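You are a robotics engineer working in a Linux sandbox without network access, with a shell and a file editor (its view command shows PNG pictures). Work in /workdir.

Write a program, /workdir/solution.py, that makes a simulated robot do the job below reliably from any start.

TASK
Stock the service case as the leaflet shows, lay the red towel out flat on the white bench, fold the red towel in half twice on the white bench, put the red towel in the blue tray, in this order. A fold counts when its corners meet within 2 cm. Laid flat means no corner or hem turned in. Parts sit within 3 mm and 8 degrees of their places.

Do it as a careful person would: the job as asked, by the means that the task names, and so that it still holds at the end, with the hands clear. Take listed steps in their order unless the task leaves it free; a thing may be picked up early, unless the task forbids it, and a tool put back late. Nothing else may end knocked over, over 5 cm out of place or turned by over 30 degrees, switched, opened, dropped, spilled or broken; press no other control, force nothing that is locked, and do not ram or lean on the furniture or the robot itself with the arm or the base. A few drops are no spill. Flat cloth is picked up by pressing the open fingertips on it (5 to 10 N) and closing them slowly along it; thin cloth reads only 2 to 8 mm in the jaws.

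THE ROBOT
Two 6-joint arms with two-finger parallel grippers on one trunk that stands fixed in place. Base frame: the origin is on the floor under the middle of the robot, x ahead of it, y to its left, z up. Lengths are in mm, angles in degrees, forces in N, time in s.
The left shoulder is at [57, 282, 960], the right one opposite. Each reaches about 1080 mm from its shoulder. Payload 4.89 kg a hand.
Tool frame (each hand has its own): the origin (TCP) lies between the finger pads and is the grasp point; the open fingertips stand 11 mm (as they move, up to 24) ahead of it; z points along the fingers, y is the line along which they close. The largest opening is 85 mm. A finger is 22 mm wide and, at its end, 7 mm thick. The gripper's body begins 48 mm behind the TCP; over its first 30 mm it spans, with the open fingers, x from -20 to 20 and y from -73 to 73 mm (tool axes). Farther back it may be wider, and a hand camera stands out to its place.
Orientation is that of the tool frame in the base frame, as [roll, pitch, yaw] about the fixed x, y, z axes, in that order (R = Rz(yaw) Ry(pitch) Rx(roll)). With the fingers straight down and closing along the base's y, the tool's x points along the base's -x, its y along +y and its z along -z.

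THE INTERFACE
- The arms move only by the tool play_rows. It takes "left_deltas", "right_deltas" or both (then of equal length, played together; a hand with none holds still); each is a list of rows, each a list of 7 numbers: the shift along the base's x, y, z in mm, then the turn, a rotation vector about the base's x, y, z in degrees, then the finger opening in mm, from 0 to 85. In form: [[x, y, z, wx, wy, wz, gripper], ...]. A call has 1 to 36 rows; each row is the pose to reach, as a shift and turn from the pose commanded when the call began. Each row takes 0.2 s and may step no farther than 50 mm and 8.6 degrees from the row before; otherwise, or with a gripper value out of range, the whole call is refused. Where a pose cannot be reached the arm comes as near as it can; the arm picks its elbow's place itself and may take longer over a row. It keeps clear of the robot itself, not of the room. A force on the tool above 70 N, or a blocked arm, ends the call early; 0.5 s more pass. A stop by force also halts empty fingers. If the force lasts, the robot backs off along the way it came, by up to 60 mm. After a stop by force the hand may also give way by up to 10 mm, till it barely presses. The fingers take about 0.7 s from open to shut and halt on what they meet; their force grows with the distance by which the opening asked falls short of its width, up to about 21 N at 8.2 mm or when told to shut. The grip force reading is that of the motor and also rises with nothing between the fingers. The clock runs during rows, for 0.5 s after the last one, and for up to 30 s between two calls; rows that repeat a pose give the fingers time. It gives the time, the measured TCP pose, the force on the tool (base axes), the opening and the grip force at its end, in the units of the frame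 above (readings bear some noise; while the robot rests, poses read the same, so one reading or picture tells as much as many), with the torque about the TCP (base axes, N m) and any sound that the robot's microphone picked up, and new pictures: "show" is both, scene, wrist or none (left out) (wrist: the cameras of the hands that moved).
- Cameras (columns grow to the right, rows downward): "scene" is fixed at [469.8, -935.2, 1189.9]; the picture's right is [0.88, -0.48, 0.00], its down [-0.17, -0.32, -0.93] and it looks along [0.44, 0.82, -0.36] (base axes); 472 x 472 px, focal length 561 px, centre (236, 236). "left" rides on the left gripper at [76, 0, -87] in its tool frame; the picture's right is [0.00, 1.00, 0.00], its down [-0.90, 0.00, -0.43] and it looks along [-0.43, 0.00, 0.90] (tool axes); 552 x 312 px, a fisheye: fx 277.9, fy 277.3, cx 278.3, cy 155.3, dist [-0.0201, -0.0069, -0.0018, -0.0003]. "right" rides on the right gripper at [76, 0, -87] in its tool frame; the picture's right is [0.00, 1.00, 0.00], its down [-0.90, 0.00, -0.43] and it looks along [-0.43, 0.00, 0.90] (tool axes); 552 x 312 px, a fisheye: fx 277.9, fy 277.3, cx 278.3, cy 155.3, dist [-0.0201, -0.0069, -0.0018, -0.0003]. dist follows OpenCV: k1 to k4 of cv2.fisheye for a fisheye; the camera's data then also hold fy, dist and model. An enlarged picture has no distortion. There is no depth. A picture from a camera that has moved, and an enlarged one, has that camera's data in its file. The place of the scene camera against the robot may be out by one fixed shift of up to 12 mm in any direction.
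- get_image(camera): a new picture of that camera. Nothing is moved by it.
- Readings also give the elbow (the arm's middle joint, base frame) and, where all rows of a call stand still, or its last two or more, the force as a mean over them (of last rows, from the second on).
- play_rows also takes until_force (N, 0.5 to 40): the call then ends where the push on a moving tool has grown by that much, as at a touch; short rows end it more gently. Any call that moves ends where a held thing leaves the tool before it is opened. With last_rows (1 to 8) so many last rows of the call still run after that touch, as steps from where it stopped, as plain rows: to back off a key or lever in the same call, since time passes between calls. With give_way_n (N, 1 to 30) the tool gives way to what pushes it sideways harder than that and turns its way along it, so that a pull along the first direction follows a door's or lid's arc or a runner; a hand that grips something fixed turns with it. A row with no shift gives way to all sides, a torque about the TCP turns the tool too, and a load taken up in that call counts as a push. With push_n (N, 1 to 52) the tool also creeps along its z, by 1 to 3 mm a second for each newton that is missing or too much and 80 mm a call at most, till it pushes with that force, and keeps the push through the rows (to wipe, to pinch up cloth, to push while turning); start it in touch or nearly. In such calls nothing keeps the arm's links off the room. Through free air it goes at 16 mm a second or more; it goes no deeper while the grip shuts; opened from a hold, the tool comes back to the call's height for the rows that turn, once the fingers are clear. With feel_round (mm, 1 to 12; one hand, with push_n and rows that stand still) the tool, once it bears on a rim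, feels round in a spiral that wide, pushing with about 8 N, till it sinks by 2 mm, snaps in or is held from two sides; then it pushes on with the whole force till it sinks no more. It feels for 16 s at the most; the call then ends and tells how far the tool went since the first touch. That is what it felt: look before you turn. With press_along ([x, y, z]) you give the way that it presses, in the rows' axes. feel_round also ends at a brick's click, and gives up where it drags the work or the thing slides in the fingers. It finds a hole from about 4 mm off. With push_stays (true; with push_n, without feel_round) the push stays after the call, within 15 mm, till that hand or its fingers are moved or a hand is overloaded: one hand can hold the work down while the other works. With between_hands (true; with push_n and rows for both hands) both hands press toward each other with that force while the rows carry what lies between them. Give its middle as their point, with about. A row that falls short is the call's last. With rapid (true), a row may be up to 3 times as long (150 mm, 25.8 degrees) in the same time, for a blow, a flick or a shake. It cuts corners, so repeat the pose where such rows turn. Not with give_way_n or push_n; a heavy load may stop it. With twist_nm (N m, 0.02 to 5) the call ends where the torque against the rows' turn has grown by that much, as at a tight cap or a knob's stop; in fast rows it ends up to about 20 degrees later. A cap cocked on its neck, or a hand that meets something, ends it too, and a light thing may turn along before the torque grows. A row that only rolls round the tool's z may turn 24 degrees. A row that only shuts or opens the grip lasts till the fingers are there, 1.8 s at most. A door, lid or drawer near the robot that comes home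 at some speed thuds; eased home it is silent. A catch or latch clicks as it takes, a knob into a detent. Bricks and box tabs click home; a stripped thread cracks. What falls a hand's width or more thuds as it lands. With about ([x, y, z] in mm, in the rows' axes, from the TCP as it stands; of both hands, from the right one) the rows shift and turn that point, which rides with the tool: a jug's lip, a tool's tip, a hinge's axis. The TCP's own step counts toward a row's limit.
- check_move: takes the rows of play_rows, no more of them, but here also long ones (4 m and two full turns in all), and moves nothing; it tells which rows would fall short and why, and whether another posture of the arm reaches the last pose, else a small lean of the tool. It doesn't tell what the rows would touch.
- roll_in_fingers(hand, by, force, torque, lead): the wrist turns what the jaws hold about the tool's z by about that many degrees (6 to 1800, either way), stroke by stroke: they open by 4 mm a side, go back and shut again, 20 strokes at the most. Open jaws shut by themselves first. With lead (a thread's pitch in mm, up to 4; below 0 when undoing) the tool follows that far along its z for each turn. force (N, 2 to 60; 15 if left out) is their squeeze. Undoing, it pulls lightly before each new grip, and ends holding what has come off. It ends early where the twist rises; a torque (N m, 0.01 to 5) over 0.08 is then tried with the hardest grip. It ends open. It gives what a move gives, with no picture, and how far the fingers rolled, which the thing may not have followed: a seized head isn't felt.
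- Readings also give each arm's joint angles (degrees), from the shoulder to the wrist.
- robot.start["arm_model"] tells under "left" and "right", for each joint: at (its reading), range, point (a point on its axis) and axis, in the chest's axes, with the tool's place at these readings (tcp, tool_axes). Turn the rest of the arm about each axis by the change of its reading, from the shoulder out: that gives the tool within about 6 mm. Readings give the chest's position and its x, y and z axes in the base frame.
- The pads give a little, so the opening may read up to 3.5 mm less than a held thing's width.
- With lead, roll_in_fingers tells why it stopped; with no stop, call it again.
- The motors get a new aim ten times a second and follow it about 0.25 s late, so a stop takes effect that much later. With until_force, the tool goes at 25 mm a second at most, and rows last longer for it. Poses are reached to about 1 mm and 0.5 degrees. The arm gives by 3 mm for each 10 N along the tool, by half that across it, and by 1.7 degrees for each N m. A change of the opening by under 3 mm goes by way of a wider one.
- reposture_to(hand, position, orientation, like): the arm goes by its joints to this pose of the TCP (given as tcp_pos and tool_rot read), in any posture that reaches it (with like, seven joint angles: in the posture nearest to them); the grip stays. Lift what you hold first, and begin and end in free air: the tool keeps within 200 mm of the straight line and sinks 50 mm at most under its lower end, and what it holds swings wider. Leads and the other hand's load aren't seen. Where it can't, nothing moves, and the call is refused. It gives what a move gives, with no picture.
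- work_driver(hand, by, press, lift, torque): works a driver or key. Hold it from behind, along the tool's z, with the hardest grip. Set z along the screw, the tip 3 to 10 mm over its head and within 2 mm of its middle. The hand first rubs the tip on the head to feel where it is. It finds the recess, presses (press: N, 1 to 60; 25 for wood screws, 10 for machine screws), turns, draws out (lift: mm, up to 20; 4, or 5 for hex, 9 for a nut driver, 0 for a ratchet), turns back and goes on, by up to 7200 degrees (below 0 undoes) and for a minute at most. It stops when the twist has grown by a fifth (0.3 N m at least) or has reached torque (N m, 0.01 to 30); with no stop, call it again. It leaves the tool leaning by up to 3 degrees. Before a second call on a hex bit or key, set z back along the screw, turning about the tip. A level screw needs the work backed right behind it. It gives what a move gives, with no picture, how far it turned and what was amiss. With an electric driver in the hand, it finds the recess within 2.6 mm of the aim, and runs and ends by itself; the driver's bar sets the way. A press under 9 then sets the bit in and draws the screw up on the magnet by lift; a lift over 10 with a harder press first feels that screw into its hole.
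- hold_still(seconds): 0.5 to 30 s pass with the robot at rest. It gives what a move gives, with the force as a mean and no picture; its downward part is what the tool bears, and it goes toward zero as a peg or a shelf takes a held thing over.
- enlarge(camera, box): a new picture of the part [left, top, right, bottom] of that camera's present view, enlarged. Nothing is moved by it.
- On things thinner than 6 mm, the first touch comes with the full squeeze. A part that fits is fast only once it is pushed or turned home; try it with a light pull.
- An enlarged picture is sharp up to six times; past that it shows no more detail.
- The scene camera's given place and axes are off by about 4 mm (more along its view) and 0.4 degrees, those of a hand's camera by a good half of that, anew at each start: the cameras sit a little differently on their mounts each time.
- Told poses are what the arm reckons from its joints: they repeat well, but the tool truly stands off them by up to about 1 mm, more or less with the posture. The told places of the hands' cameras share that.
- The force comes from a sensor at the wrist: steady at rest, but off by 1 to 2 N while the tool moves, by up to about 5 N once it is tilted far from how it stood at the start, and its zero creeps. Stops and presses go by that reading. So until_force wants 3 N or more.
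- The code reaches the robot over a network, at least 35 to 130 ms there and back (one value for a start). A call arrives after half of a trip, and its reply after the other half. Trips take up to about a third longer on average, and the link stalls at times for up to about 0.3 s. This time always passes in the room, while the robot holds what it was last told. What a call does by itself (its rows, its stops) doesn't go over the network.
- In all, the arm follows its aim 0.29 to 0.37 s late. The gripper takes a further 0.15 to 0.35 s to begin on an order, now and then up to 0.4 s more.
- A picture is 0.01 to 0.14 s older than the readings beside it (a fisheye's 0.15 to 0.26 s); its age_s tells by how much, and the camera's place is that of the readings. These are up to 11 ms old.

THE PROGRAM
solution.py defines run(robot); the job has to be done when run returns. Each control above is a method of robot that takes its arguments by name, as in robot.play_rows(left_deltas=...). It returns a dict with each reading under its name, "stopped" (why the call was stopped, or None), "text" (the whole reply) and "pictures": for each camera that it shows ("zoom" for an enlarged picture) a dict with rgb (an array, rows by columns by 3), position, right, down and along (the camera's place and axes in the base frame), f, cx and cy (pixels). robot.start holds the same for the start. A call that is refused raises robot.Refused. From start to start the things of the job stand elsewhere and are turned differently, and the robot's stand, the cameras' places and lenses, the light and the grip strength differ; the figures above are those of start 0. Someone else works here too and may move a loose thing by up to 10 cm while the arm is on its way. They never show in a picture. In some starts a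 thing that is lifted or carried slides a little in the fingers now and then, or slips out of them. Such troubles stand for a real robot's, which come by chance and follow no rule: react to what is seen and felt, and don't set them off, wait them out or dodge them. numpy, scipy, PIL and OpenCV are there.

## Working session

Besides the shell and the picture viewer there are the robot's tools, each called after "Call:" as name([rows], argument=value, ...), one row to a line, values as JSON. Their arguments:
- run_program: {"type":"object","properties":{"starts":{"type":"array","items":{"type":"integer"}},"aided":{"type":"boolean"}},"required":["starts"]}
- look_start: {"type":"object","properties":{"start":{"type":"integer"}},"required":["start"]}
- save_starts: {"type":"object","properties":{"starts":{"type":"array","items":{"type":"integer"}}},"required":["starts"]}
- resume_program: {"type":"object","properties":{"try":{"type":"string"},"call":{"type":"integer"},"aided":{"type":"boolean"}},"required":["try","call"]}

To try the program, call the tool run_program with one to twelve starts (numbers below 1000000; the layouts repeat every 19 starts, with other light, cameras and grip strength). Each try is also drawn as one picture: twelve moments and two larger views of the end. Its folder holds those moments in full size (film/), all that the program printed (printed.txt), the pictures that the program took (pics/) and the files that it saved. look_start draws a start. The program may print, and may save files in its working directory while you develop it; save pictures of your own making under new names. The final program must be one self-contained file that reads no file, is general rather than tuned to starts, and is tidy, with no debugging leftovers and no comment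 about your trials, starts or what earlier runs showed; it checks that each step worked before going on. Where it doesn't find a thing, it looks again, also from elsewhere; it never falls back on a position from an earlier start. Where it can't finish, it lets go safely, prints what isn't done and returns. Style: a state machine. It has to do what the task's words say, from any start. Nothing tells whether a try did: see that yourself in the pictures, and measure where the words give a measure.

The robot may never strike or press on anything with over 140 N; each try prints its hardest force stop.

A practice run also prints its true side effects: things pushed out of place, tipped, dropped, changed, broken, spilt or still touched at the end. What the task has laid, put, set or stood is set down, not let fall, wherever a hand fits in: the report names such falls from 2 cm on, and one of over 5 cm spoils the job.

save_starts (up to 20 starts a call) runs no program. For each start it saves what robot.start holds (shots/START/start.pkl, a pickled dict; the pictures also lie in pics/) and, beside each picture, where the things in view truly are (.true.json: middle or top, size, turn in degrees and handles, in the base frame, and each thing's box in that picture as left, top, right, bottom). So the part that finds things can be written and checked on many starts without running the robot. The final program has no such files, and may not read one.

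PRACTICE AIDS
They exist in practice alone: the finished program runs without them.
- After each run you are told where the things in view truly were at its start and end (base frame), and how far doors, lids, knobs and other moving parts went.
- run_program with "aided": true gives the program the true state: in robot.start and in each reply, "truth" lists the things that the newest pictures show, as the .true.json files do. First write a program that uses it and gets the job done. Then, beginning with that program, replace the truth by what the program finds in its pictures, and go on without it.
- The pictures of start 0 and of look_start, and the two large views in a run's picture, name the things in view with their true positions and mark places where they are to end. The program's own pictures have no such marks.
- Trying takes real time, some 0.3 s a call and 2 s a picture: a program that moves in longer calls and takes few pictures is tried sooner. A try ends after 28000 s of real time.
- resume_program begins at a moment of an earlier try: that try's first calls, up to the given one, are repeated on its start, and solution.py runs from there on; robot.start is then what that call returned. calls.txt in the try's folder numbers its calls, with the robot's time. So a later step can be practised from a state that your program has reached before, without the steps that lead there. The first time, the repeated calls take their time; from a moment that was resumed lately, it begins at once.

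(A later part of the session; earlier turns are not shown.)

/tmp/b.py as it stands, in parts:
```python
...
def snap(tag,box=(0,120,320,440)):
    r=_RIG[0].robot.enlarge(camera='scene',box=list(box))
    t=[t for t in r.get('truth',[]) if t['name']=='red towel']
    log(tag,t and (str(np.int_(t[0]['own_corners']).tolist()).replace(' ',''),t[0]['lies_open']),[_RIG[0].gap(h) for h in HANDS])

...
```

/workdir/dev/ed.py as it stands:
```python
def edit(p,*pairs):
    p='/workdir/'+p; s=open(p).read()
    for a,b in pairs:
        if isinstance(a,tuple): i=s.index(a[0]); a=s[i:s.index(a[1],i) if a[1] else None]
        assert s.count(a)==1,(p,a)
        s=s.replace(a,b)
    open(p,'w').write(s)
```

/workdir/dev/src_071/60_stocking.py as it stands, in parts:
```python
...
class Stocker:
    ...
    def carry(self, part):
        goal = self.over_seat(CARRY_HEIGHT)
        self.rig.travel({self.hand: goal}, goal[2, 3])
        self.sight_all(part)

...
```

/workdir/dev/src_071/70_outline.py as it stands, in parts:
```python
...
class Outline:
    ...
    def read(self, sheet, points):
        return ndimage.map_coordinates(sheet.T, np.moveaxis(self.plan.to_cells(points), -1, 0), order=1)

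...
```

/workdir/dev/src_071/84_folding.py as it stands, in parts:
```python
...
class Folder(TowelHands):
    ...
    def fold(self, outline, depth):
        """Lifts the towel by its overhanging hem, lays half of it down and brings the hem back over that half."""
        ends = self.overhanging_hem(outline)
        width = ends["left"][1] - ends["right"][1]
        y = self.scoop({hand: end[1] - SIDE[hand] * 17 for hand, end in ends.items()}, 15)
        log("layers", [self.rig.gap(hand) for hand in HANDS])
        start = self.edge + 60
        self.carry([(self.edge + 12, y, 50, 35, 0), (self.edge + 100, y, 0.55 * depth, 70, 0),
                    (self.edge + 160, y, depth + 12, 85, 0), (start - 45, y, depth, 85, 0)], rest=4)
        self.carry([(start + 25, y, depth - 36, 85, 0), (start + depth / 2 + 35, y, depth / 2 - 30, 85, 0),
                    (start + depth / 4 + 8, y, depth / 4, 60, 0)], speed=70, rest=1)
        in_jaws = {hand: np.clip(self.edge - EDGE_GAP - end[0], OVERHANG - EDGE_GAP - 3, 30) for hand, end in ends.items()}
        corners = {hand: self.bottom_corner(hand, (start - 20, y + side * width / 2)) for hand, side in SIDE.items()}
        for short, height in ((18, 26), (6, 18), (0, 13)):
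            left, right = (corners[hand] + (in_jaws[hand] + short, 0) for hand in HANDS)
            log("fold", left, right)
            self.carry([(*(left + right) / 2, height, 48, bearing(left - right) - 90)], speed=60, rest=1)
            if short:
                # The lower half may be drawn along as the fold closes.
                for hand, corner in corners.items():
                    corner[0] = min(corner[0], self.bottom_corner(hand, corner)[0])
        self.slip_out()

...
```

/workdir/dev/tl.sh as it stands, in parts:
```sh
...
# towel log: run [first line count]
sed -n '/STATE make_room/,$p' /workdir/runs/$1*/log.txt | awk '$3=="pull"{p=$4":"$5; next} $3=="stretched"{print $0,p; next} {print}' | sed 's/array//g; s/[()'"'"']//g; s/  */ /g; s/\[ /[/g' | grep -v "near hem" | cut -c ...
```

```bash
cd /workdir && grep -n "" runs/071_start75/log.txt | sed -n 426,462p | cut -c1-260; grep -n "STATE\|TROUBLE\| look \| flat " runs/071_start75/log.txt | sed -n 20,120p | cut -c1-160
```

```text
426:1479.5 v197 pull 328.45 0.1
427:1480.9 v197 pull 338.45 0.2
428:1482.3 v197 pull 348.45 -0.05
429:1483.7 v197 pull 358.45 -0.4
430:1485.1 v197 pull 368.45 0.3
431:1486.5 v197 pull 378.45 0.4
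432:1487.8 v197 pull 388.45 1.3
433:1487.8 v197 stretched ('[[716,434,1081],[717,183,924],[722,23,1083],[701,277,906]]', 0.19) [2.4, 2.4]
434:1487.8 v197 STATE take_next_corner call 780
435:1505.5 v198 overlaps [7.5 3.6]
436:1505.5 v198 free [(array([806, 191]), 172, 0.28, [51, 69]), (array([804, 280]), 190, 0.41, [100, 59])] 1
437:1516.8 v198 twist right -135
438:1516.8 v198 pinched ('[[643,434,741],[776,220,746],[656,30,741],[802,280,749]]', 0.46) [2.4, 6.0]
439:1523.5 v198 pull 204.13 -0.15
440:1524.9 v198 pull 214.13 -0.25
441:1526.3 v198 pull 224.13 0.15
442:1527.7 v198 pull 234.13 1.75
443:1527.7 v198 stretched ('[[728,345,1080],[711,98,1086],[707,72,836],[726,363,869]]', 0.14) [2.4, 2.9]
444:1527.7 v198 STATE open_towel call 798
445:1543.4 v198 STATE spread_towel call 803
446:1547.2 v200 look ('[[958,371,747],[944,87,753],[670,36,744],[678,388,741]]', 0.91) [7.2, 7.7]
447:1547.2 v200 near hem 92.45 348.98 [ 3.1 29.2  4.8  3. ] 0.0
448:1547.2 v200 STATE smooth_towel call 807
449:1583.3 v202 hang ('[[939,408,754],[948,79,756],[925,49,1037],[925,396,1038]]', 0.16) [1.7, 1.7]
450:1590.6 v202 laid ('[[907,408,744],[902,77,753],[621,49,758],[621,396,758]]', 0.97) [1.7, 1.7]
451:1593.9 v202 STATE check_towel call 823
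452:1599.1 v204 flat ('[[907,408,744],[902,78,753],[617,49,743],[615,398,741]]', 0.98) [7.7, 7.7]
453:1599.1 v204 outline 100.47 [283.7 336.7 287.  346.5] [ 0.7 11.2  0.8  2.7] [0.  3.2 1.6 1. ] 22.85 [-11.6  -8.4] [620.4  50.1 903.3  70.5 904.6 407.2 617.7 396.6]
454:1599.1 v204 STATE turn_towel call 827
455:1621.4 v204 TROUBLE the left hand did not get where it was sent
456:1621.4 v204 trouble ('[[954,79,743],[626,102,753],[612,388,743],[962,365,741]]', 0.95) [7.7, 7.9]
457:1621.4 v204 STATE take_first_tip call 834
458:1622.5 v204 TROUBLE the left hand did not get where it was sent
459:1622.5 v204 trouble ('[[954,79,743],[626,102,753],[612,388,743],[962,365,741]]', 0.95) [7.7, 7.9]
460:1622.5 v204 STATE regain_towel call 836
461:1622.5 v204 STATE spread_towel call 836
462:1623.6 v204 TROUBLE the left hand did not get where it was sent
118:332.1 v112 STATE take_part call 216
123:345.8 v115 STATE seat_part call 226
134:364.9 v121 STATE take_part call 240
139:378.8 v124 STATE seat_part call 250
150:398.3 v130 STATE take_part call 264
155:411.6 v133 STATE seat_part call 274
166:429.9 v139 STATE take_part call 288
171:440.6 v142 STATE seat_part call 295
182:460.0 v148 STATE take_part call 309
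187:473.8 v151 STATE seat_part call 319
198:492.4 v157 STATE take_part call 333
199:492.4 v157 STATE make_room call 333
203:519.2 v159 STATE spread_towel call 344
204:524.6 v161 look ('[[725,361,741],[669,236,741],[712,235,773],[846,418,741]]', 0.27) [7.2, 7.9]
205:524.6 v161 STATE take_first_tip call 348
208:544.9 v163 STATE take_far_corner call 358
227:616.8 v165 STATE take_far_corner call 390
243:669.5 v166 STATE take_next_corner call 417
256:713.7 v167 STATE take_far_corner call 438
271:768.4 v168 STATE take_next_corner call 464
283:810.5 v169 STATE open_towel call 484
284:826.1 v169 STATE spread_towel call 489
285:829.9 v171 look ('[[596,109,741],[950,86,744],[932,346,741],[646,399,744]]', 0.91) [8.4, 8.9]
287:829.9 v171 STATE smooth_towel call 493
290:880.3 v173 STATE check_towel call 511
291:885.5 v175 flat ('[[611,78,741],[964,84,747],[963,372,752],[613,370,744]]', 1.0) [7.7, 7.7]
293:885.5 v175 STATE turn_towel call 515
294:885.5 v175 TROUBLE the towel is out of reach
296:885.5 v175 STATE take_first_tip call 516
299:904.4 v177 STATE take_far_corner call 525
314:970.5 v179 STATE take_next_corner call 553
327:1016.9 v180 STATE take_far_corner call 575
341:1070.5 v181 STATE take_next_corner call 600
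351:1112.1 v182 STATE open_towel call 619
352:1128.2 v182 STATE spread_towel call 624
353:1133.2 v184 look ('[[685,42,741],[693,382,741],[962,362,742],[960,84,752]]', 0.8) [8.9, 8.4]
354:1133.2 v184 STATE take_first_tip call 628
357:1154.1 v186 STATE take_far_corner call 638
372:1225.2 v188 STATE take_next_corner call 667
375:1241.4 v189 STATE take_far_corner call 673
393:1311.2 v191 STATE take_next_corner call 705
396:1327.9 v192 STATE take_far_corner call 711
412:1399.7 v194 STATE take_next_corner call 741
415:1416.4 v195 STATE take_far_corner call 747
434:1487.8 v197 STATE take_next_corner call 780
444:1527.7 v198 STATE open_towel call 798
445:1543.4 v198 STATE spread_towel call 803
446:1547.2 v200 look ('[[958,371,747],[944,87,753],[670,36,744],[678,388,741]]', 0.91) [7.2, 7.7]
448:1547.2 v200 STATE smooth_towel call 807
451:1593.9 v202 STATE check_towel call 823
452:1599.1 v204 flat ('[[907,408,744],[902,78,753],[617,49,743],[615,398,741]]', 0.98) [7.7, 7.7]
454:1599.1 v204 STATE turn_towel call 827
455:1621.4 v204 TROUBLE the left hand did not get where it was sent
457:1621.4 v204 STATE take_first_tip call 834
458:1622.5 v204 TROUBLE the left hand did not get where it was sent
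460:1622.5 v204 STATE regain_towel call 836
461:1622.5 v204 STATE spread_towel call 836
462:1623.6 v204 TROUBLE the left hand did not get where it was sent
464:1623.6 v204 STATE regain_towel call 838
465:1623.6 v204 STATE spread_towel call 838
466:1624.7 v204 TROUBLE the left hand did not get where it was sent
468:1624.7 v204 STATE regain_towel call 840
469:1624.7 v204 STATE spread_towel call 840
470:1625.8 v204 TROUBLE the left hand did not get where it was sent
472:1625.8 v204 STATE regain_towel call 842
473:1625.8 v204 STATE spread_towel call 842
474:1627.0 v204 TROUBLE the left hand did not get where it was sent
476:1627.0 v204 STATE regain_towel call 844
477:1627.0 v204 STATE spread_towel call 844
478:1628.1 v204 TROUBLE the left hand did not get where it was sent
480:1628.1 v204 STATE regain_towel call 846
481:1628.1 v204 STATE spread_towel call 846
482:1629.2 v204 TROUBLE the left hand did not get where it was sent
484:1629.2 v204 STATE regain_towel call 848
485:1629.2 v204 STATE spread_towel call 848
486:1630.3 v204 TROUBLE the left hand did not get where it was sent
488:1630.3 v204 STATE regain_towel call 850
489:1630.3 v204 STATE spread_towel call 850
490:1631.4 v204 TROUBLE the left hand did not get where it was sent
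492:1631.4 v204 STATE regain_towel call 852
493:1631.4 v204 STATE spread_towel call 852
494:1632.5 v204 TROUBLE the left hand did not get where it was sent
496:1632.5 v204 STATE regain_towel call 854
497:1632.5 v204 STATE spread_towel call 854
498:1633.6 v204 TROUBLE the left hand did not get where it was sent
500:1633.6 v204 STATE regain_towel call 856
501:1633.6 v204 STATE spread_towel call 856
502:1634.8 v204 TROUBLE the left hand did not get where it was sent
504:1634.8 v204 STATE regain_towel call 858
505:1634.8 v204 STATE spread_towel call 858
506:1635.9 v204 TROUBLE the left hand did not get where it was sent
508:1635.9 v204 STATE regain_towel call 860
509:1635.9 v204 STATE spread_towel call 860
510:1637.0 v204 TROUBLE the left hand did not get where it was sent
512:1637.0 v204 STATE regain_towel call 862
513:1637.0 v204 STATE spread_towel call 862
514:1638.2 v204 TROUBLE the left hand did not get where it was sent
516:1638.2 v204 STATE regain_towel call 864
517:1638.2 v204 STATE spread_towel call 864
518:1639.3 v204 TROUBLE the left hand did not get where it was sent
520:1639.3 v204 STATE regain_towel call 866
```

```bash
cd /workdir && sed -n 820,840p runs/071_start75/calls.txt | cut -c1-400; ls runs/071_start75 runs/071_start75/film; cat src/70_outline.py
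```

```text
820 1590.6 s play_rows
821 1590.7 s enlarge
822 1592.5 s play_rows
823 1593.9 s play_rows
824 1599.1 s play_rows
825 1599.2 s enlarge
826 1599.3 s enlarge
827 1599.5 s enlarge
828 1605.2 s play_rows
829 1607.4 s play_rows
830 1615.2 s play_rows
831 1618.8 s play_rows
832 1620.0 s play_rows
833 1621.4 s play_rows
834 1621.5 s enlarge
835 1622.5 s play_rows
836 1622.6 s enlarge
837 1623.6 s play_rows
838 1623.7 s enlarge
839 1624.7 s play_rows
840 1624.8 s enlarge
runs/071_start75:
calls.txt
film
film.png
log.txt
pics
printed.txt
solution.py
states.pkl
views.jsonl

runs/071_start75/film:
00_0s.png
01_67s.png
02_106s.png
03_190s.png
04_268s.png
05_371s.png
06_574s.png
07_792s.png
08_1037s.png
09_1215s.png
10_1422s.png
11_1656s.png
# ---------------------------------------------------------------- seeing the towel

TOWEL_SIDES = np.array([297.0, 350.0])
TURNED_IN = 12.0    # a corner or a hem that falls short by more than this
CURLED = 9.0        # a smaller fault that is still worth another try at smoothing
FLAP = 18.0         # a corner that falls this short is folded, and the jaws would only crease it


@dataclass
class Tip:
    """A place where the towel's outline juts out."""
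    point: np.ndarray
    inward: float    # bearing from there into the cloth
    angle: float     # between its two hems
    blunt: float     # how much is missing to a sharp point
    quality: float   # 1 for a true corner that lies flat, toward 0 for anything else
    runs: dict       # how far its left (1) and right (-1) hem run straight


class Outline:
    """The patch that the towel covers on the bench, from what two cameras show of it."""

    def __init__(self, plan, covers, shade):
        self.plan, self.shade = plan, shade
        covers = [cv2.morphologyEx(np.uint8(cover), cv2.MORPH_CLOSE, disc(3)) for cover in covers]
        both, either = np.min(covers, 0), np.max(covers, 0)
        points = max(plan.patches(both, 0), key=lambda patch: cv2.contourArea(np.float32(patch)))[::-1]
        points = ndimage.gaussian_filter1d(points, 1.2, axis=0, mode="wrap")
        way = np.r_[0, np.cumsum(length(np.diff(points, axis=0)))]
        self.points = np.stack([np.interp(np.arange(way[-1]), way, column) for column in points.T], 1)
        self.area = cv2.contourArea(np.float32(self.points))
        self.middle = self.points.mean(0)
        self.depth = cv2.distanceTransform(either, cv2.DIST_L2, 3) * plan.cell
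        self.parallax = self.read(self.depth, self.points)
        self.yaw = wrapped(cv2.minAreaRect(np.float32(self.points))[2], 90)
        # Counterclockwise: near right, far right, far left, near left.
        self.corner_indices = [int((self.points @ heading(self.yaw + a)).argmax()) for a in (-135, -45, 45, 135)]
        self.corners = self.points[self.corner_indices]
        self.sides = length(np.roll(self.corners, -1, 0) - self.corners)
        self.length, self.width = self.sides.reshape(2, 2).max(0)    # away from the robot, and across

    def read(self, sheet, points):
        return ndimage.map_coordinates(sheet.T, np.moveaxis(self.plan.to_cells(points), -1, 0), order=1)

    def tip(self, index, span=(8, 38)):
        """Judges the outline round one of its points by the straight lines that run toward it."""
        middles, directions, runs, crooked = [], [], {}, 0.0
        for sense in (1, -1):
            run = self.points.take(index + sense * np.arange(*span), 0, mode="wrap")
            _, spread, axes = np.linalg.svd(run - run.mean(0), full_matrices=False)
            middles.append(run.mean(0))
            directions.append(axes[0] * np.sign(axes[0] @ (run[-1] - run[0])))
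            crooked += spread[1] / np.sqrt(len(run))
            onward = self.points.take(index + sense * np.arange(span[1], 100), 0, mode="wrap")
            runs[-sense] = span[1] + np.cumprod(np.abs((onward - middles[-1]) @ axes[1]) < 5).sum()
        angle = (bearing(directions[1]) - bearing(directions[0])) % 360
        along = np.linalg.lstsq(np.stack([directions[0], -directions[1]], 1), middles[1] - middles[0], rcond=None)[0]
        blunt = length(self.points - (middles[0] + along[0] * directions[0])).min()
        lifted = self.parallax.take(index + np.arange(-20, 21), mode="wrap").mean()
        faults = np.array([(angle - 90) / 18, blunt / 5, crooked / 2, lifted / 7])
        return Tip(self.points[index], bearing(directions[0]) + angle / 2, angle, blunt, 1 / (1 + faults @ faults), runs)

    def tips(self):
        ahead, behind = (np.roll(self.points, -step, 0) - self.points for step in (18, -18))
        angle = np.degrees(np.arctan2(behind[:, 1], behind[:, 0]) - np.arctan2(ahead[:, 1], ahead[:, 0])) % 360
        sharpest = (angle == ndimage.minimum_filter1d(angle, 51, mode="wrap")) & (angle < 145)
        return [self.tip(index) for index in np.flatnonzero(sharpest)]

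    def fine_lines(self, line, angle, offsets):
        """How much darker than the cloth on either side a line is, when moved by each offset along the angle."""
        before, on, after = (self.read(self.shade, line[:, None] + np.outer(offsets + aside, heading(angle)))
                             for aside in (-3, 0, 3))
        return np.median(before + after - 2 * on, 0) / on.mean()

    def overlap(self, tip):
        """How clearly a hem of this corner is seen to run on, as a fine line, over another layer."""
        clearest = 0.0
        for hem, slant in itertools.product((1, -1), np.arange(-7, 7.1, 0.7)):
            angle = tip.inward + hem * tip.angle / 2 + slant
            line = tip.point + np.outer(np.arange(20, 210, 2), heading(angle))
            line = line[self.read(self.depth, line) > 14][:24]
            if len(line) == 24:
                clearest = max(clearest, np.abs(self.fine_lines(line, angle + 90, np.arange(-5, 6))).max())
        return clearest

    def upper_corners(self):
        """The flat corners that belong to the upper layer of the doubled towel."""
        corners = [tip for tip in self.tips() if tip.quality > 0.18 and abs(wrapped(tip.inward - 180)) < 50]
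        overlaps = [self.overlap(tip) * min(tip.quality / 0.35, 1) for tip in corners]
        log("overlaps", np.array(overlaps) * 100)
        if max(overlaps, default=0) > 0.035:
            return [corners[np.argmax(overlaps)]]
        return [tip for tip in corners if tip.quality > 0.35 and min(tip.runs.values()) > 90]

    def hem(self, side):
        """The outline from one corner to the next."""
        first, last = self.corner_indices[side], self.corner_indices[(side + 1) % 4]
        return self.points.take(np.arange(first, first + (last - first) % len(self.points) + 1), 0, mode="wrap")

    def dent(self, side):
        """How far a hem falls short of the straight line between its corners."""
        hem = self.hem(side)
        return ((hem - hem[0]) @ heading(bearing(hem[-1] - hem[0]) + 90)).max()

    def bluntness(self):
        """How much of each corner is missing, judged by its two hems and, more leniently, by the rectangle round all."""
        bounds = np.array([(self.points @ heading(self.yaw + a)).max() for a in range(-180, 180, 45)])
        shortfalls = (bounds[::2] + np.roll(bounds[::2], -1)) / np.sqrt(2) - bounds[1::2]
        return np.maximum([self.tip(index, (38, 120)).blunt for index in self.corner_indices], shortfalls - 8)

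    def skew(self):
        """By how much the two diagonals differ."""
        return np.ptp(length(self.corners[:2] - self.corners[2:]))

    def is_curled(self):
        """Whether the very tip of a corner seems not to lie flat."""
        return max(self.bluntness().max(), self.skew()) > CURLED

    def is_staggered(self):
        """Whether the hem of the top layer is seen well short of a near corner."""
        for corner, hem, slant in itertools.product((0, 3), (1, -1), range(-4, 5)):
            angle = bearing(self.corners[(corner + hem) % 4] - self.corners[corner]) + slant
            line = self.corners[corner] + np.outer(np.arange(20, 80, 2), heading(angle))
            offsets = np.arange(10, 45)
            darkness = self.fine_lines(line, angle + 90 * hem, offsets)
            if darkness.max() > 0.06 and offsets[darkness.argmax()] + 50 * np.radians(slant) * hem > 14:
                return True
        return False

    def is_mostly_open(self):
        return self.area > 0.85 * TOWEL_SIDES.prod()

    def offers_near_hem(self):
        """Whether one whole hem lies toward the robot."""
        log("near hem", self.area / 1000, self.sides[3], self.bluntness(), self.dent(3))
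        return (np.abs(TOWEL_SIDES - 10 - self.sides[3]).min() < 20
                and self.bluntness()[[0, 3]].max() < FLAP and self.dent(3) < TURNED_IN)

    def flaw(self, sides, folded):
        """What keeps the towel from being a neat rectangle with these sides; None if nothing does."""
        opposite = self.sides.reshape(2, 2)
        excess = opposite - np.sort(sides)[np.argsort(opposite.mean(0))]
        log("outline", self.area / 1000, self.sides, self.bluntness(), np.array([self.dent(side) for side in range(4)]), self.skew(), excess.mean(0), self.corners.ravel())
        too_small = excess.min() < -2 * TURNED_IN or (folded and excess.mean(0).min() < -TURNED_IN)
        if too_small or excess.mean(0).max() > 9 or self.skew() > 30:
            return "it has not the size and shape that it should have"
        if self.bluntness().max() > (16 if folded else TURNED_IN):
            return "a corner is turned in"
        if max(self.dent(side) for side in range(4)) > TURNED_IN:
            return "a hem is turned in"
        if folded and self.is_staggered():
            return "its corners do not meet"
        return None
```

View /workdir/runs/071_start75/film.png

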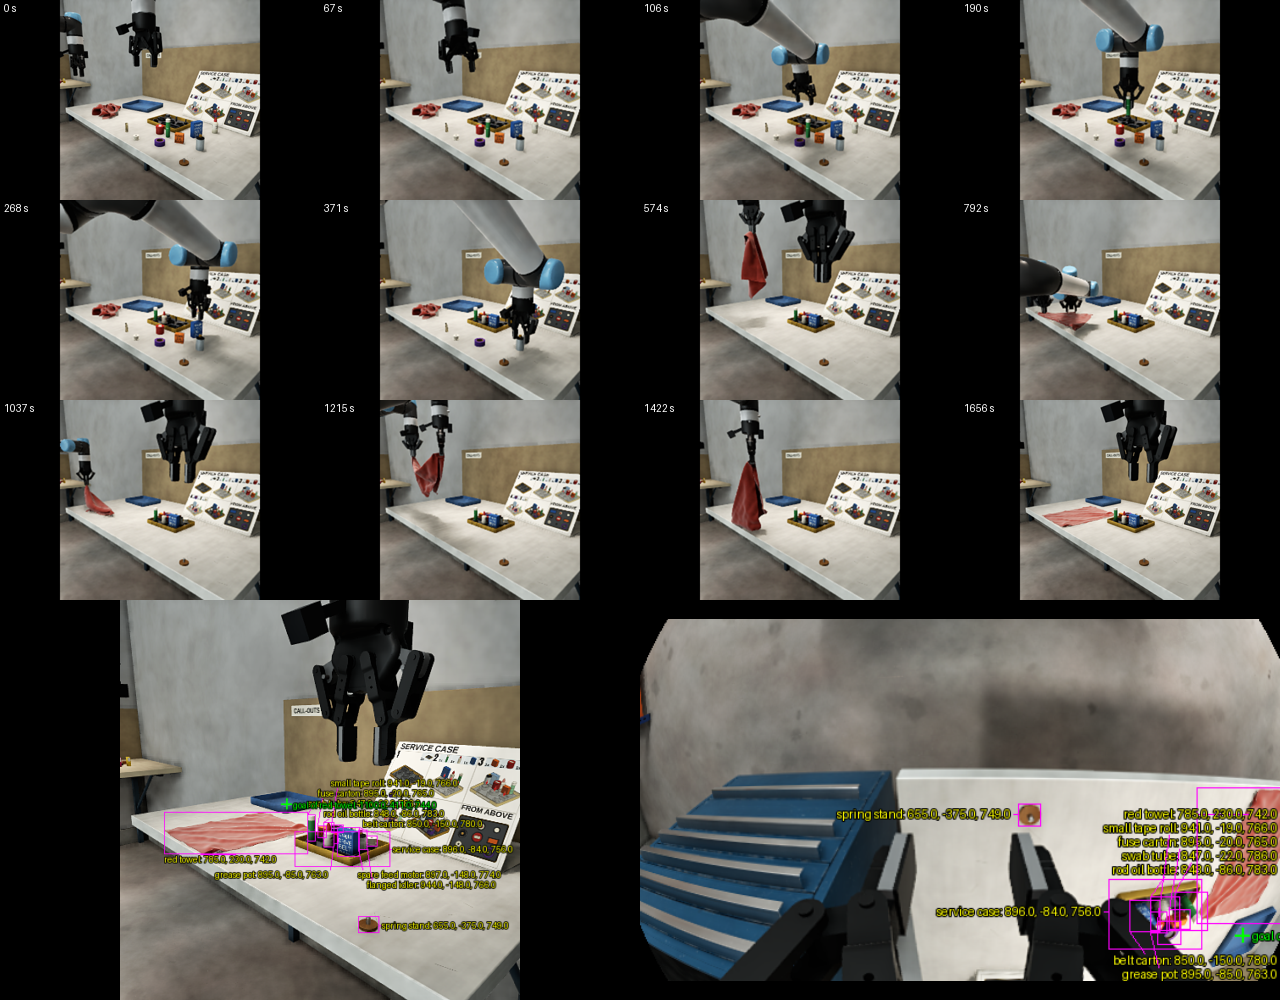

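```bash
cd /workdir && sed -n 285,296p runs/071_start75/log.txt | cut -c1-250; head -30 runs/071_start75/log.txt | cut -c1-200; for s in 83 73; do echo == $s; grep -n "" runs/071_start$s/log.txt | awk '/smooth_towel/{f=1} f' | cut -c1-230; done
```

```text
829.9 v171 look ('[[596,109,741],[950,86,744],[932,346,741],[646,399,744]]', 0.91) [8.4, 8.9]
829.9 v171 near hem 93.3 289.97 [ 1.3 12.1 35.8  6.4] 0.0
829.9 v171 STATE smooth_towel call 493
867.7 v173 hang ('[[973,79,1090],[994,93,747],[1004,374,751],[977,368,1091]]', 0.13) [1.7, 1.7]
877.0 v173 laid ('[[618,79,761],[964,84,747],[963,372,752],[620,369,758]]', 0.99) [1.7, 1.7]
880.3 v173 STATE check_towel call 511
885.5 v175 flat ('[[611,78,741],[964,84,747],[963,372,752],[613,370,744]]', 1.0) [7.7, 7.7]
885.5 v175 outline 102.03 [352.9 289.7 354.1 288.4] [1.6 0.4 4.1 0.2] [1.6 7.3 2.2 0.5] 9.46 [ 3.5 -7.9] [613.8  80.6 966.7  83.9 970.1 373.6 616.1 368.9]
885.5 v175 STATE turn_towel call 515
885.5 v175 TROUBLE the towel is out of reach
885.5 v175 trouble ('[[611,78,741],[964,84,747],[963,372,752],[613,370,744]]', 1.0) [7.7, 7.7]
885.5 v175 STATE take_first_tip call 516
0.0 v0 STATE survey call 0
31.8 v36 mount left [ 1.3 -1.8 -1.9] [-0.4  1.3  2.2] 600.41
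31.8 v36 mount right [-1.  -0.4 -0.1] [1.3 0.5 1.6] 599.76
31.8 v36 case 0.8 (array([895.9, -83.6]), 91.22215778127979)
31.8 v36 tray 0.67 (array([1002.1,  287.4]), 103)
31.8 v36 found spring stand 0.63 (array([ 655.3, -375.4,  748.5]), 1)
31.8 v36 found swab tube 0.5 (array([ 768.3, -190.1,  781. ]), 1)
31.8 v36 found rod oil bottle 0.53 (array([ 961.9, -305.5,  778. ]), 1)
31.8 v36 found belt carton 0.45 (array([ 863.4, -272.3,  775. ]), -1)
31.8 v36 found fuse carton 0.51 (array([ 763. , -260.8,  760. ]), 1)
31.8 v36 found grease pot 0.56 (array([ 771.1, -137.1,  758.6]), 1)
31.8 v36 found spare feed motor 0.64 (array([ 774.7, -352.9,  769. ]), 1)
31.8 v36 found small tape roll 0.6 (array([ 691.1, -220.5,  749.5]), 1)
31.8 v36 found idler spring 0.29 (array([670.2, -16. , 760.8]), 1)
31.8 v36 found flanged idler 0.76 (array([ 652.2, -115.6,  749. ]), 1)
70.7 v37 case 0.85 [-0.1 -0.8 -1.8] 738.22
70.7 v37 STATE take_part call 48
70.7 v37 grasp swab tube right 0 28 9.16 9.48
74.9 v38 sight 0.69 [0.7 0.6] E[ 0.1  0.5 -1.8] tilt 0.0/0.0 yaw -0
80.5 v39 sight 0.64 [-0.1 -0.2] E[ 0.   0.3 -1.8] tilt 0.0/0.0 yaw -0
82.7 v40 hold 0.82 E[ 0.9  0.5 -1.8] tilt 0.3/0.0 yaw -0 H[1.8 0.5 8.6]
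84.5 v40 STATE seat_part call 58
86.9 v41 hold 0.51 E[-1.5 -0.4 38.9] tilt 0.3/0.0 yaw -0 H[-0.7 -0.1 49.3]
86.9 v41 SLID 0.49 E[-0.5 -0.6 41.9] tilt 8.2/0.0 yaw -0
86.9 v42 case 0.85 [-0.3 -0.1  0. ] 738.24
90.2 v42 TROUBLE the right hand did not get where it was sent
90.2 v42 trouble ('[[725,361,741],[669,236,741],[712,235,773],[846,418,741]]', 0.27) [85.2, 19.9]
90.2 v42 STATE put_part_back call 63
100.8 v42 STATE check_seat call 68
104.6 v43 case 0.85 [ 0.3 -0.2  0.1] 738.31
== 83
289:850.3 v140 STATE smooth_towel call 504
290:886.4 v142 hang ('[[922,-148,1039],[921,203,1039],[943,204,753],[962,-143,757]]', 0.16) [2.0, 2.0]
291:893.6 v142 laid ('[[618,-147,760],[618,203,762],[905,208,741],[901,-144,755]]', 0.99) [2.0, 2.0]
292:896.7 v142 STATE check_towel call 520
293:901.8 v144 flat ('[[612,-150,742],[612,202,749],[905,208,741],[902,-144,754]]', 0.99) [8.0, 7.5]
294:901.8 v144 outline 103.04 [292.6 346.8 288.7 348.8] [0.4 5.  2.4 4. ] [0.  1.4 0.  0.4] 5.43 [-6.3 -2.2] [ 613.6 -147.1  906.2 -140.6  901.9  206.2  613.2  201.7]
295:901.8 v144 STATE fold_once call 524
296:927.6 v146 layers [2.5, 2.5]
297:942.2 v148 fold [671.  201.6] [ 680.3 -139.6]
298:944.9 v150 fold [655.  201.6] [ 668.3 -139.6]
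299:946.5 v152 fold [648.  201.6] [ 662.3 -139.6]
300:950.8 v152 STATE check_towel call 547
301:955.8 v154 folded ('[[642,-148,752],[631,202,753],[628,204,741],[640,-143,741]]', 0.51) [7.5, 7.5]
302:955.8 v154 outline 50.88 [138.2 356.2 141.9 347.7] [4.5 0.1 2.5 1.7] [0.2 0.  0.  0.5] 1.29 [-6.3  3.2] [ 645.1 -143.5  783.3 -141.8  771.6  214.2  630.2  203.9]
303:955.8 v154 STATE fold_again call 551
304:991.0 v156 layers [2.8, 3.2]
305:1008.8 v158 fold [682.  103.8] [680.2 -33. ]
306:1011.8 v160 fold [670.  103.8] [668.2 -33. ]
307:1013.3 v162 fold [664.  103.8] [662.2 -33. ]
308:1017.6 v162 STATE check_towel call 577
309:1022.7 v164 folded ('[[640,105,751],[672,98,741],[640,106,741],[641,106,743]]', 0.27) [7.2, 7.2]
310:1022.7 v164 outline 26.4 [173.2 132.  183.  140. ] [3.1 6.8 9.4 6.7] [0. 0. 0. 0.] 0.23 [-0.  -5.8] [643.8 -35.7 817.  -34.8 824.1  97.1 641.2 104.3]
311:1022.7 v164 STATE ready_towel call 581
312:1051.3 v166 ready ('[[585,-58,748],[592,-31,728],[584,-57,738],[584,-57,739]]', 0.26) [8.0, 7.2]
313:1051.3 v166 STATE fetch_tray call 591
314:1059.1 v167 tray 0.6 (array([1099.7,  333.1]), 90)
315:1059.1 v167 tray grasp 20 50 left 1 -1
316:1079.2 v168 tray 0.61 (array([854.3,  30.2]), 90)
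317:1079.2 v168 STATE fill_tray call 602
318:1094.6 v170 layers [6.0, 4.5]
319:1101.5 v170 over ('[[921,-60,945],[920,-29,936],[918,-60,946],[920,-59,946]]', 0.06) [4.0, 4.0]
320:1107.2 v170 down ('[[790,-59,772],[794,-28,764],[788,-59,771],[788,-58,772]]', 0.23) [4.0, 4.0]
321:1110.3 v170 in tray ('[[782,-60,755],[791,-30,745],[782,-60,745],[782,-60,747]]', 0.25) [18.0, 18.0]
322:1121.4 v171 tray 0.67 (array([853.6,  30.1]), -89)
323:1121.4 v171 in tray [-96.  -81.9] [89.9 70. ] 25342.0
324:1121.4 v171 STATE return_tray call 618
325:1123.5 v172 tray 0.68 (array([853.9,  29.5]), -89)
326:1123.5 v172 tray grasp 0 50 left 1 1
327:1143.5 v173 tray 0.72 (array([1006.2,  333.4]), 67)
328:1143.5 v173 end ('[[905,277,754],[926,302,745],[905,277,745],[906,278,747]]', 0.25) [85.2, 18.0]
329:1143.5 v173 STATE withdraw call 629
== 73
209:537.7 v134 STATE smooth_towel call 348
210:574.7 v136 hang ('[[971,164,747],[972,176,1091],[972,-115,1093],[981,-107,752]]', 0.12) [2.0, 2.0]
211:583.8 v136 laid ('[[962,177,741],[615,177,763],[616,-114,763],[959,-107,741]]', 0.97) [2.0, 2.0]
212:586.9 v136 STATE check_towel call 366
213:592.0 v138 flat ('[[962,177,741],[607,178,744],[609,-116,741],[959,-107,741]]', 0.98) [7.6, 8.1]
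214:592.0 v138 outline 102.58 [356.4 282.1 348.7 290.6] [0.1 3.9 4.5 0.2] [0.  6.  0.  1.8] 4.77 [  2.5 -10.6] [ 611.7 -114.5  968.  -107.5  959.   174.4  610.3  176.1]
215:592.0 v138 STATE fold_once call 370
216:618.0 v140 layers [2.0, 2.0]
217:635.9 v142 fold [677.3 172.5] [ 688.8 -109.2]
218:638.8 v144 fold [662.3 172.5] [ 676.8 -109.2]
219:640.3 v146 fold [654.3 172.5] [ 670.8 -109.2]
220:644.6 v146 STATE check_towel call 395
221:649.8 v148 folded ('[[630,175,741],[633,176,749],[649,-117,750],[648,-107,750]]', 0.51) [7.6, 7.6]
222:649.8 v148 outline 51.09 [165.7 292.9 171.9 286.6] [5.  2.  0.5 3.1] [0.  0.3 0.  0. ] 1.43 [-9.4 -0.9] [ 652.6 -113.3  818.2 -107.7  804.3  184.9  632.9  172.6]
223:649.8 v148 STATE fold_again call 399
224:683.9 v150 layers [3.1, 4.5]
225:698.5 v152 fold [661.3 120.8] [676.3 -45.3]
226:701.4 v154 fold [640.3 120.8] [664.3 -45.3]
227:702.9 v156 fold [625.3 120.8] [658.3 -45.3]
228:707.4 v156 STATE check_towel call 423
229:712.7 v158 folded ('[[595,116,741],[612,114,741],[606,115,750],[609,118,750]]', 0.26) [7.3, 8.4]
230:712.7 v158 outline 26.58 [136.8 158.2 158.1 169.5] [ 3.8  7.8 10.5  6.4] [0. 0. 0. 0.] 5.62 [ 1. -8.] [639.8 -51.1 773.8 -23.7 754.5 133.4 597.8 113.1]
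231:712.7 v158 STATE ready_towel call 427
232:732.0 v160 ready ('[[586,138,736],[600,132,741],[595,134,750],[599,137,750]]', 0.27) [7.3, 8.4]
233:732.0 v160 STATE fetch_tray call 436
234:739.7 v161 tray 0.67 (array([1087.2,  271. ]), 112)
235:739.7 v161 tray grasp 8 50 left 1 -1
236:758.3 v162 tray 0.6 (array([865.2,  29.3]), -89)
237:758.3 v162 STATE fill_tray call 447
238:773.5 v164 layers [4.5, 4.8]
239:780.6 v164 over ('[[932,117,952],[936,111,936],[936,113,944],[937,117,940]]', 0.07) [3.6, 3.9]
240:786.9 v164 down ('[[795,117,770],[807,111,760],[802,113,766],[804,117,763]]', 0.25) [3.6, 3.9]
241:790.0 v164 in tray ('[[784,117,746],[794,111,745],[800,115,754],[803,117,754]]', 0.27) [18.5, 17.9]
242:801.1 v165 tray 0.63 (array([863.8,  29.5]), 90)
243:801.1 v165 in tray [-102.5  -80.5] [88.4 82.5] 28038.0
244:801.1 v165 STATE return_tray call 463
245:803.1 v166 tray 0.62 (array([864. ,  29.3]), -89)
246:803.1 v166 tray grasp 8 50 left -1 1
247:821.8 v167 tray 0.67 (array([1087.8,  270. ]), -66)
248:821.8 v167 end ('[[980,320,746],[992,319,745],[997,324,754],[998,327,754]]', 0.27) [85.1, 17.9]
249:821.8 v167 STATE withdraw call 474
```

```bash
cd /workdir && cat dev/lib.py | head -60; cat dev/res.sh dev/var.sh dev/mk.sh; ls dev; cat dev/devlog.py 2>/dev/null | head -90
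```

```text
import glob,json,sys,os,pickle
sys.path.insert(0,'/workdir/dev')
exec(compile(''.join(open(f).read() for f in sorted(glob.glob('/workdir/src/*.py'))),'/workdir/dev/_all.py','exec'))
open('/workdir/dev/_all.py','w').write(''.join(open(f).read() for f in sorted(glob.glob('/workdir/src/*.py'))))
from PIL import Image
from mont import mont
np.set_printoptions(precision=2,suppress=True,linewidth=170)
TOOLCAM=shift(76,0,-87); TOOLCAM[:3,:3]=np.array([[0,1,0],[-.9026,0,-.4305],[-.4305,0,.9026]]).T
def loadview(f,gap=85,mount=np.eye(4),balance=(1,1,1)):
    c=json.load(open(f[:-3]+'json')); c['rgb']=np.array(Image.open(f).convert('RGB'))
    v=View(c,None,camera_pose(c)@inverse(TOOLCAM),gap,TOOLCAM,mount,balance); v.file=f; return v
def draw(v,items,scale=1,gamma=.8,others=(),crop=None):
    im=cv2.resize((255*np.clip(v.rgb/255.,0,1)**gamma).astype(np.uint8),None,fx=scale,fy=scale,interpolation=cv2.INTER_CUBIC)
    for shape,pose in items:
        for u in v.project(placed(pose,v.outline(shape,pose,others)[0])):
            x,y=np.round((u+.5)*scale-.5).astype(int); im[y:y+1+(scale>1.4),x:x+1+(scale>1.4)]=(0,255,255)
    return np.ascontiguousarray(im[::-1,::-1])
def loadrun(d,sel=None):
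    Z=sorted(glob.glob(d+'/pics/*zoom.png'),key=lambda f:int(f.split('/')[-1].split('_')[0])); out=[]
    S=json.load(open(d+'/pics/000_scene.json'))['position'] if os.path.exists(d+'/pics/000_scene.json') else None; Z=[f for f in Z for p in [json.load(open(f[:-3]+'json'))['position']] if (length(np.subtract(p,S))>5 if S else p[1]>-800)]; Z=Z[len(Z)-len(open(d+'/views.jsonl').readlines()):]
    for l,f in zip(open(d+'/views.jsonl'),Z):
        m=json.loads(l)
        if sel and not sel(m): continue
        v=loadview(f,m['gap'],np.array(m['err']),m['bal']); v.tool=np.array(m['tool']); v.told=v.tool@np.array(m.get('mount',TOOLCAM)); v.pose=v.told@np.array(m['err']); v.m=m; v.tag=m['tag']; v.hand=m['hand']; v.n=m['n']; out.append(v)
    return out
def truth(s):
    T={}
    for f in glob.glob(f'/workdir/shots/{s%19}/pics/*.true.json'):
        for t in json.load(open(f))['things']: T[t['name']]=t
    return T
def tpose(t): return shift(*(t.get('centre') or t['top'])[:2],740)@turn(z=t['yaw'])

def log(*a): print(*[round(float(x),2) if isinstance(x,(float,np.floating)) else x for x in a])
def true_error(*a): return ''
def true_hold(*a): return ''
def survey(d):
    """Scene and survey views of a logged run."""
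    d=glob.glob('runs/'+d+'*')[0]; M=[json.loads(l) for l in open(d+'/views.jsonl')]
    V=loadrun(d,lambda m:m['n']<36); S=V[:24]; b=find_bench(S); sc=Scene(None); ex=[]
    for h in HANDS:
        C=[v for v in V[24:] if v.hand==h]; E,x=calibrate(b,C[0::2],C[1::2]); ex.append(x)
        for v in S:
            if v.hand==h: v.pose=v.told@E
    sc.bench=shift(x=np.mean(ex))@b; sc.edge=sc.bench[0,3]-345
    return sc,S
#!/bin/sh
# res.sh run call [state]
cd /workdir; echo "
def run(robot):
    job,state=resume_job(robot,'$1',$2,'$3' or None); job.run(state)" > /tmp/res.py; dev/mk.sh /tmp/res.py
#!/bin/sh
# var.sh run call stopstate 'sed-expr'...
cd /workdir; r=$1; c=$2; s=$3; shift 3
echo "
def run(robot):
    job,state=resume_job(robot,'$r',$c)
    while state!=job.$s: note_state(job,state); state=state()
    for l in open('log.txt'):
        if \"'[[\" in l and l.split()[2] in ('in','folded','flat','patted'): print(l.split(' ',2)[2].strip()[:110])" > /tmp/res.py; dev/mk.sh /tmp/res.py
for e in "$@"; do cp solution.py /tmp/b.py; sed -i "$e" solution.py; cmp -s solution.py /tmp/b.py && echo "NO CHANGE $e"; done; true
#!/bin/sh
cd /workdir; cat src/*.py dev/hook.py "$@" dev/tail.py > solution.py; python3 -c "import ast;ast.parse(open('solution.py').read())"
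_all.py
aided1.py
base.py
bias.py
callof.py
cloth0.py
collect.py
crop.py
drop.py
e1.py
e10.py
e11.py
e12.py
e13.py
e2.py
e3.py
e4.py
e5.py
e6.py
e6lib.py
e7.py
e8.py
e9.py
ed.py
f1.py
fal.sh
fallen.py
final.py
final_v1.py
final_v2.py
flats.py
folds.py
fresh.py
hook.py
last.sh
layouts.py
lib.py
looks.py
meas_case.py
meas_parts.py
mk.sh
mont.py
names.py
outl.py
ps.sh
res.sh
resume.py
show.py
slides.py
snaps.py
src_056
src_068
src_069
src_071
t1.py
t10.py
t11.py
t12.py
t13.py
t14.py
t15.py
t16.py
t17.py
t18.py
t19.py
t2.py
t20.py
t21.py
t3.py
t4.py
t5.py
t6.py
t7.py
t8.py
t9.py
tail.py
tl.sh
towel_only.py
var.sh
vs.py
zs.py
```

```bash
cd /workdir && cat dev/hook.py dev/tail.py; cat dev/slides.py | head -50; cat dev/layouts.py | head -30; cat dev/towel_only.py
```

```text
# ---- development only: log every view
import pickle as _pk, json as _js
_LOG=open('views.jsonl','w'); _TAG=['']; _N=[0]
_look=Rig.look
def _logged(self,hand,box):
    v=_look(self,hand,box)
    import sys as _s
    f=_s._getframe(1); names=[]
    while f and len(names)<4:
        if not f.f_code.co_name.startswith(('<','look_at')): names.append(f.f_code.co_name)
        f=f.f_back
    v.n=_N[0]
    _LOG.write(_js.dumps(dict(n=_N[0],tag=_TAG[0],by=names,hand=hand,t=self.reading['time'],tool=v.tool.tolist(),gap=v.gap,mount=self.mount[hand].tolist(),err=self.mount_error[hand].tolist(),bal=list(self.balance[hand])))+'\n'); _LOG.flush(); _N[0]+=1
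    return v
Rig.look=_logged

_play=Rig.play
def _checked(self,tracks,**o):
    r=_play(self,tracks,**o)
    if not o and (r or any(length((self.pose(h)-t[-1][0])[:3,3])>8 for h,t in tracks.items())):
        print('SHORT',self.reading['time'],[l for l in self.reading['text'].split('\n') if len(l.split(':')[0])>20 and 'joints allow' not in l],r)
    return r
Rig.play=_checked

_RIG=[None]; _DBG=open('log.txt','w')
np.set_printoptions(precision=1,suppress=True,linewidth=200,legacy='1.25')
_init0=Rig.__init__
def _init1(self,robot): _init0(self,robot); _RIG[0]=self
Rig.__init__=_init1
def log(*a):
    print(_RIG[0].reading['time'] if _RIG[0] else 0,'v%d'%_N[0],*[round(float(x),2) if isinstance(x,(float,np.floating)) else x for x in a],file=_DBG,flush=True)
def snap(tag,box=(0,120,320,440)):
    r=_RIG[0].robot.enlarge(camera='scene',box=list(box))
    t=[t for t in r.get('truth',[]) if t['name']=='red towel']
    log(tag,t and (str(np.int_(t[0]['own_corners']).tolist()).replace(' ',''),t[0]['lies_open']),[_RIG[0].gap(h) for h in HANDS])

_T={}
class _Spy:
    def __init__(s,r): s._r=r; s.note(r.start)
    def note(s,rep):
        if isinstance(rep,dict):
            for t in rep.get('truth') or []: _T[t['name']]=t
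        return rep
    def __getattr__(s,n):
        f=getattr(s._r,n)
        return f if n in('start','Refused') else (lambda **k: s.note(f(**k)))
_init2=Rig.__init__
def _init3(self,robot): _init2(self,robot); self.robot=_Spy(robot)
Rig.__init__=_init3
def true_error(part,pose):
    t=_T.get(part.name)
    if not t: return ''
    return 'E%s tilt %.1f/%.1f yaw %.0f'%(placed(pose,(0,0,part.shape.height/2))-t['centre'],angle_between(pose[:3,2],UP),t.get('tilt',0),wrapped(bearing(pose[:3,0])-t['yaw'],180)*(part.period>0))
def report(): pass
def true_hold(part,tool):
    t=_T.get(part.name)
    return 'H%s'%placed(inverse(tool),t['centre']) if t else ''
def true_aim(part,pose,case,facing):
    t,c=_T.get(part.name),_T.get('service case')
    if not t or not c: return ''
    yaw=bearing(case[:3,0]); yaw+=wrapped(c['yaw']-yaw,90)
    seat=placed(shift(*c['centre'])@turn(z=yaw),part.seat)-placed(case,part.seat)
    mid=t['centre']-placed(pose,(0,0,part.shape.height/2))
    return '%.2f %.2f %.2f %.2f'%(*placed(inverse(facing),seat)[:2],*placed(inverse(facing),mid)[:2])
_C=[0]; _STATES={}
_sg=_Spy.__getattr__
def _counted(s,n):
    if n not in('start','Refused'): _C[0]+=1
    return _sg(s,n)
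_Spy.__getattr__=_counted
_note=_Spy.note
def _moved(s,rep):
    if isinstance(rep,dict) and _RIG[0] and min(_RIG[0].grip.values())>0:
        for t in rep.get('truth') or []:
            o=_T.get(t['name'])
            if o and 'centre' in t and 'centre' in o and abs(t['centre'][2]-o['centre'][2])<3 and length(np.subtract(t['centre'],o['centre']))>20 and 'towel' not in t['name']: log('MOVED',t['name'],o['centre'],t['centre'])
    return _note(s,rep)
_Spy.note=_moved
def note_state(job,state):
    log('STATE',state.__name__,'call',_C[0]); sc=job.scene
    _STATES[_C[0]]=_pk.dumps(dict(state=state.__name__,scene={k:getattr(sc,k) for k in 'bench case tray edge towel lane'.split()},parts=[(p.pose,p.seated) for p in (*sc.parts,sc.stand)],
        rig={k:getattr(job.rig,k) for k in 'mount mount_error balance grip'.split()},start={k:v for k,v in job.rig.robot.start.items() if k!='pictures'} if not _START else _START,
        lens={h:{k:(v if k!='rgb' else v.shape) for k,v in job.rig.lens[h].items()} for h in HANDS},home=job.tray.home,progress=job.progress,sides=job.sides,holds=dict(sc.towel_holds),sp={k:getattr(job.spreader,k) for k in ('span','drop','twists')},open_side=getattr(job.folder,'open_side',1),outline=job.outline and {k:v for k,v in job.outline.__dict__.items() if k not in('plan','shade','depth')}))
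    _pk.dump(_STATES,open('states.pkl','wb'))
_START={}
def resume_job(robot,run,call,state=None):
    import glob
    S=_pk.loads(_pk.load(open(glob.glob('/workdir/runs/'+run+'*/states.pkl')[0],'rb'))[call]); now=dict(robot.start); _START.update(S['start']); _C[0]=call
    robot.start.update(S['start']); robot.start['pictures']={h:dict(l,rgb=np.full(l['rgb'],128,np.uint8)) for h,l in S['lens'].items()}
    job=Job(robot); job.rig.__dict__.update(S['rig']); job.rig.reading=now; sc=job.scene; sc.__dict__.update(S['scene']); job.tray.home=S['home']
    for a in job.rig.arm.values(): a.bench=sc.bench
    for p,(a,b) in zip((*sc.parts,sc.stand),S['parts']): p.pose,p.seated=a,b
    job.folder.open_side=S['open_side']; job.progress,job.sides=S['progress'],S['sides']; sc.towel_holds.update(S['holds']); job.spreader.__dict__.update(S['sp'])
    if S['outline']: job.outline=Outline.__new__(Outline); job.outline.__dict__.update(S['outline'])
    return job,getattr(job,state or S['state'])

_run=run
def run(robot):
    try: _run(robot)
    except Exception as e:
        import traceback
        print('CRASH',repr(e)[:200],[(f.name,f.lineno) for f in traceback.extract_tb(e.__traceback__)][-5:])
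import sys,re,glob,numpy as np
for f in sorted(glob.glob('runs/'+sys.argv[1]+'*/log.txt')):
    out=[];H=[];M=[];T=[]
    for l in open(f):
        w=l.split()
        if len(w)<3: continue
        if w[2]=='grasp': H=[];M=[];T=[]
        if w[2]=='hold' and 'H[' in l: H.append(np.array(l.split('H[')[1].strip(']\n').split(),float)); M.append(float(w[3])); T.append(float(l.split('/')[1].split()[0]))
        if w[2]=='seated' and H: out.append('%.1f/%.2f/%d'%(np.linalg.norm(np.array(H)-H[0],axis=1).max(),min(M)/M[0],max(T)))
    print(f[5:-8],*out)
from lib import *
ims=[]
for s in range(19):
    T=truth(s); im=np.full((240,400,3),60,np.uint8)
    def P(p): p=np.asarray(p); return np.int32(np.stack([200-p[...,1]*.27,235-(p[...,0]-520)*.27],-1))
    def rect(t,h,c): cv2.fillPoly(im,[P(placed(tpose(t),[(a*h[0],b*h[1],0) for a,b in((1,1),(1,-1),(-1,-1),(-1,1))]))],c)
    by=T['white bench']['top'][1] if 'white bench' in T else T['spring stand']['centre'][1]+425; rect(dict(top=(945,by),yaw=-90),(610,345),(230,230,230)) 
    if 'service case' in T: rect(T['service case'],(103,78),(180,140,0))
    if 'blue tray' in T: rect(T['blue tray'],(115,95),(0,60,200))
    cv2.circle(im,tuple(map(int,P((655,by-425)))),4,(255,120,0),-1)
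    cv2.circle(im,tuple(map(int,P(T['red towel']['centre']))),30,(200,0,0),-1)
    cv2.rectangle(im,tuple(map(int,P((605,150)))),tuple(map(int,P((955,-150)))),(0,160,0))
    cv2.putText(im,str(s),(5,20),0,.7,(255,255,0),2); ims.append(im)
ims.append(0*ims[0])
Image.fromarray(np.vstack([np.hstack(ims[i:i+4]) for i in range(0,20,4)])).save('v/m.png')
def _make(job):
    sc=job.scene; ymax=max(p.pose[1,3] for p in sc.parts if p.pose is not None); _mr=Job.make_room
    class L(Scene):
        lane=property(lambda s:s.__dict__['lane'],lambda s,v:s.__dict__.__setitem__('lane',max(v,ymax+235)))
    sc.__class__=L
    return job.make_room
def run(robot):
    job=Job(robot); job.survey(); state=_make(job)
    for n,v in LIMITS.items(): job.rules[getattr(job,n)]=(v,job.rules[getattr(job,n)][1])
    job.rig.park=(lambda p:lambda h:None if h in job.scene.towel_holds else p(h))(job.rig.park)
    try: job.run(state)
    except Trouble as t: print(t)
```

```bash
cd /workdir && python3 - <<'E'
exec(open('dev/ed.py').read())
edit('src/84_folding.py',
('''                    (self.edge + 160, y, depth + 12, 85, 0), (start - 45, y, depth, 85, 0)], rest=4)
        self.carry([(start + 25, y, depth - 36, 85, 0), (start + depth / 2 + 35, y, depth / 2 - 30, 85, 0),
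                    (start + depth / 4 + 8, y, depth / 4, 60, 0)], speed=70, rest=1)
''','''                    (self.edge + 160, y, depth + 12, 85, 0), (self.edge - 40, y, depth + 5, 85, 0)], rest=4)
        snap("hangs")
        self.carry([(self.edge - 35, y, depth - 65, 85, 0), (self.edge + 50, y, depth - 65, 85, 0)], speed=70); snap("on edge")
        self.carry([(start + depth / 2 + 55, y, depth / 2 - 30, 85, 0)], speed=70); snap("drawn")
        self.carry([(start + depth / 4 + 8, y, depth / 4, 60, 0)], speed=70, rest=1); snap("back")
'''))
E
dev/var.sh 071_start83 551 return_tray
```

```text
(no output)
```

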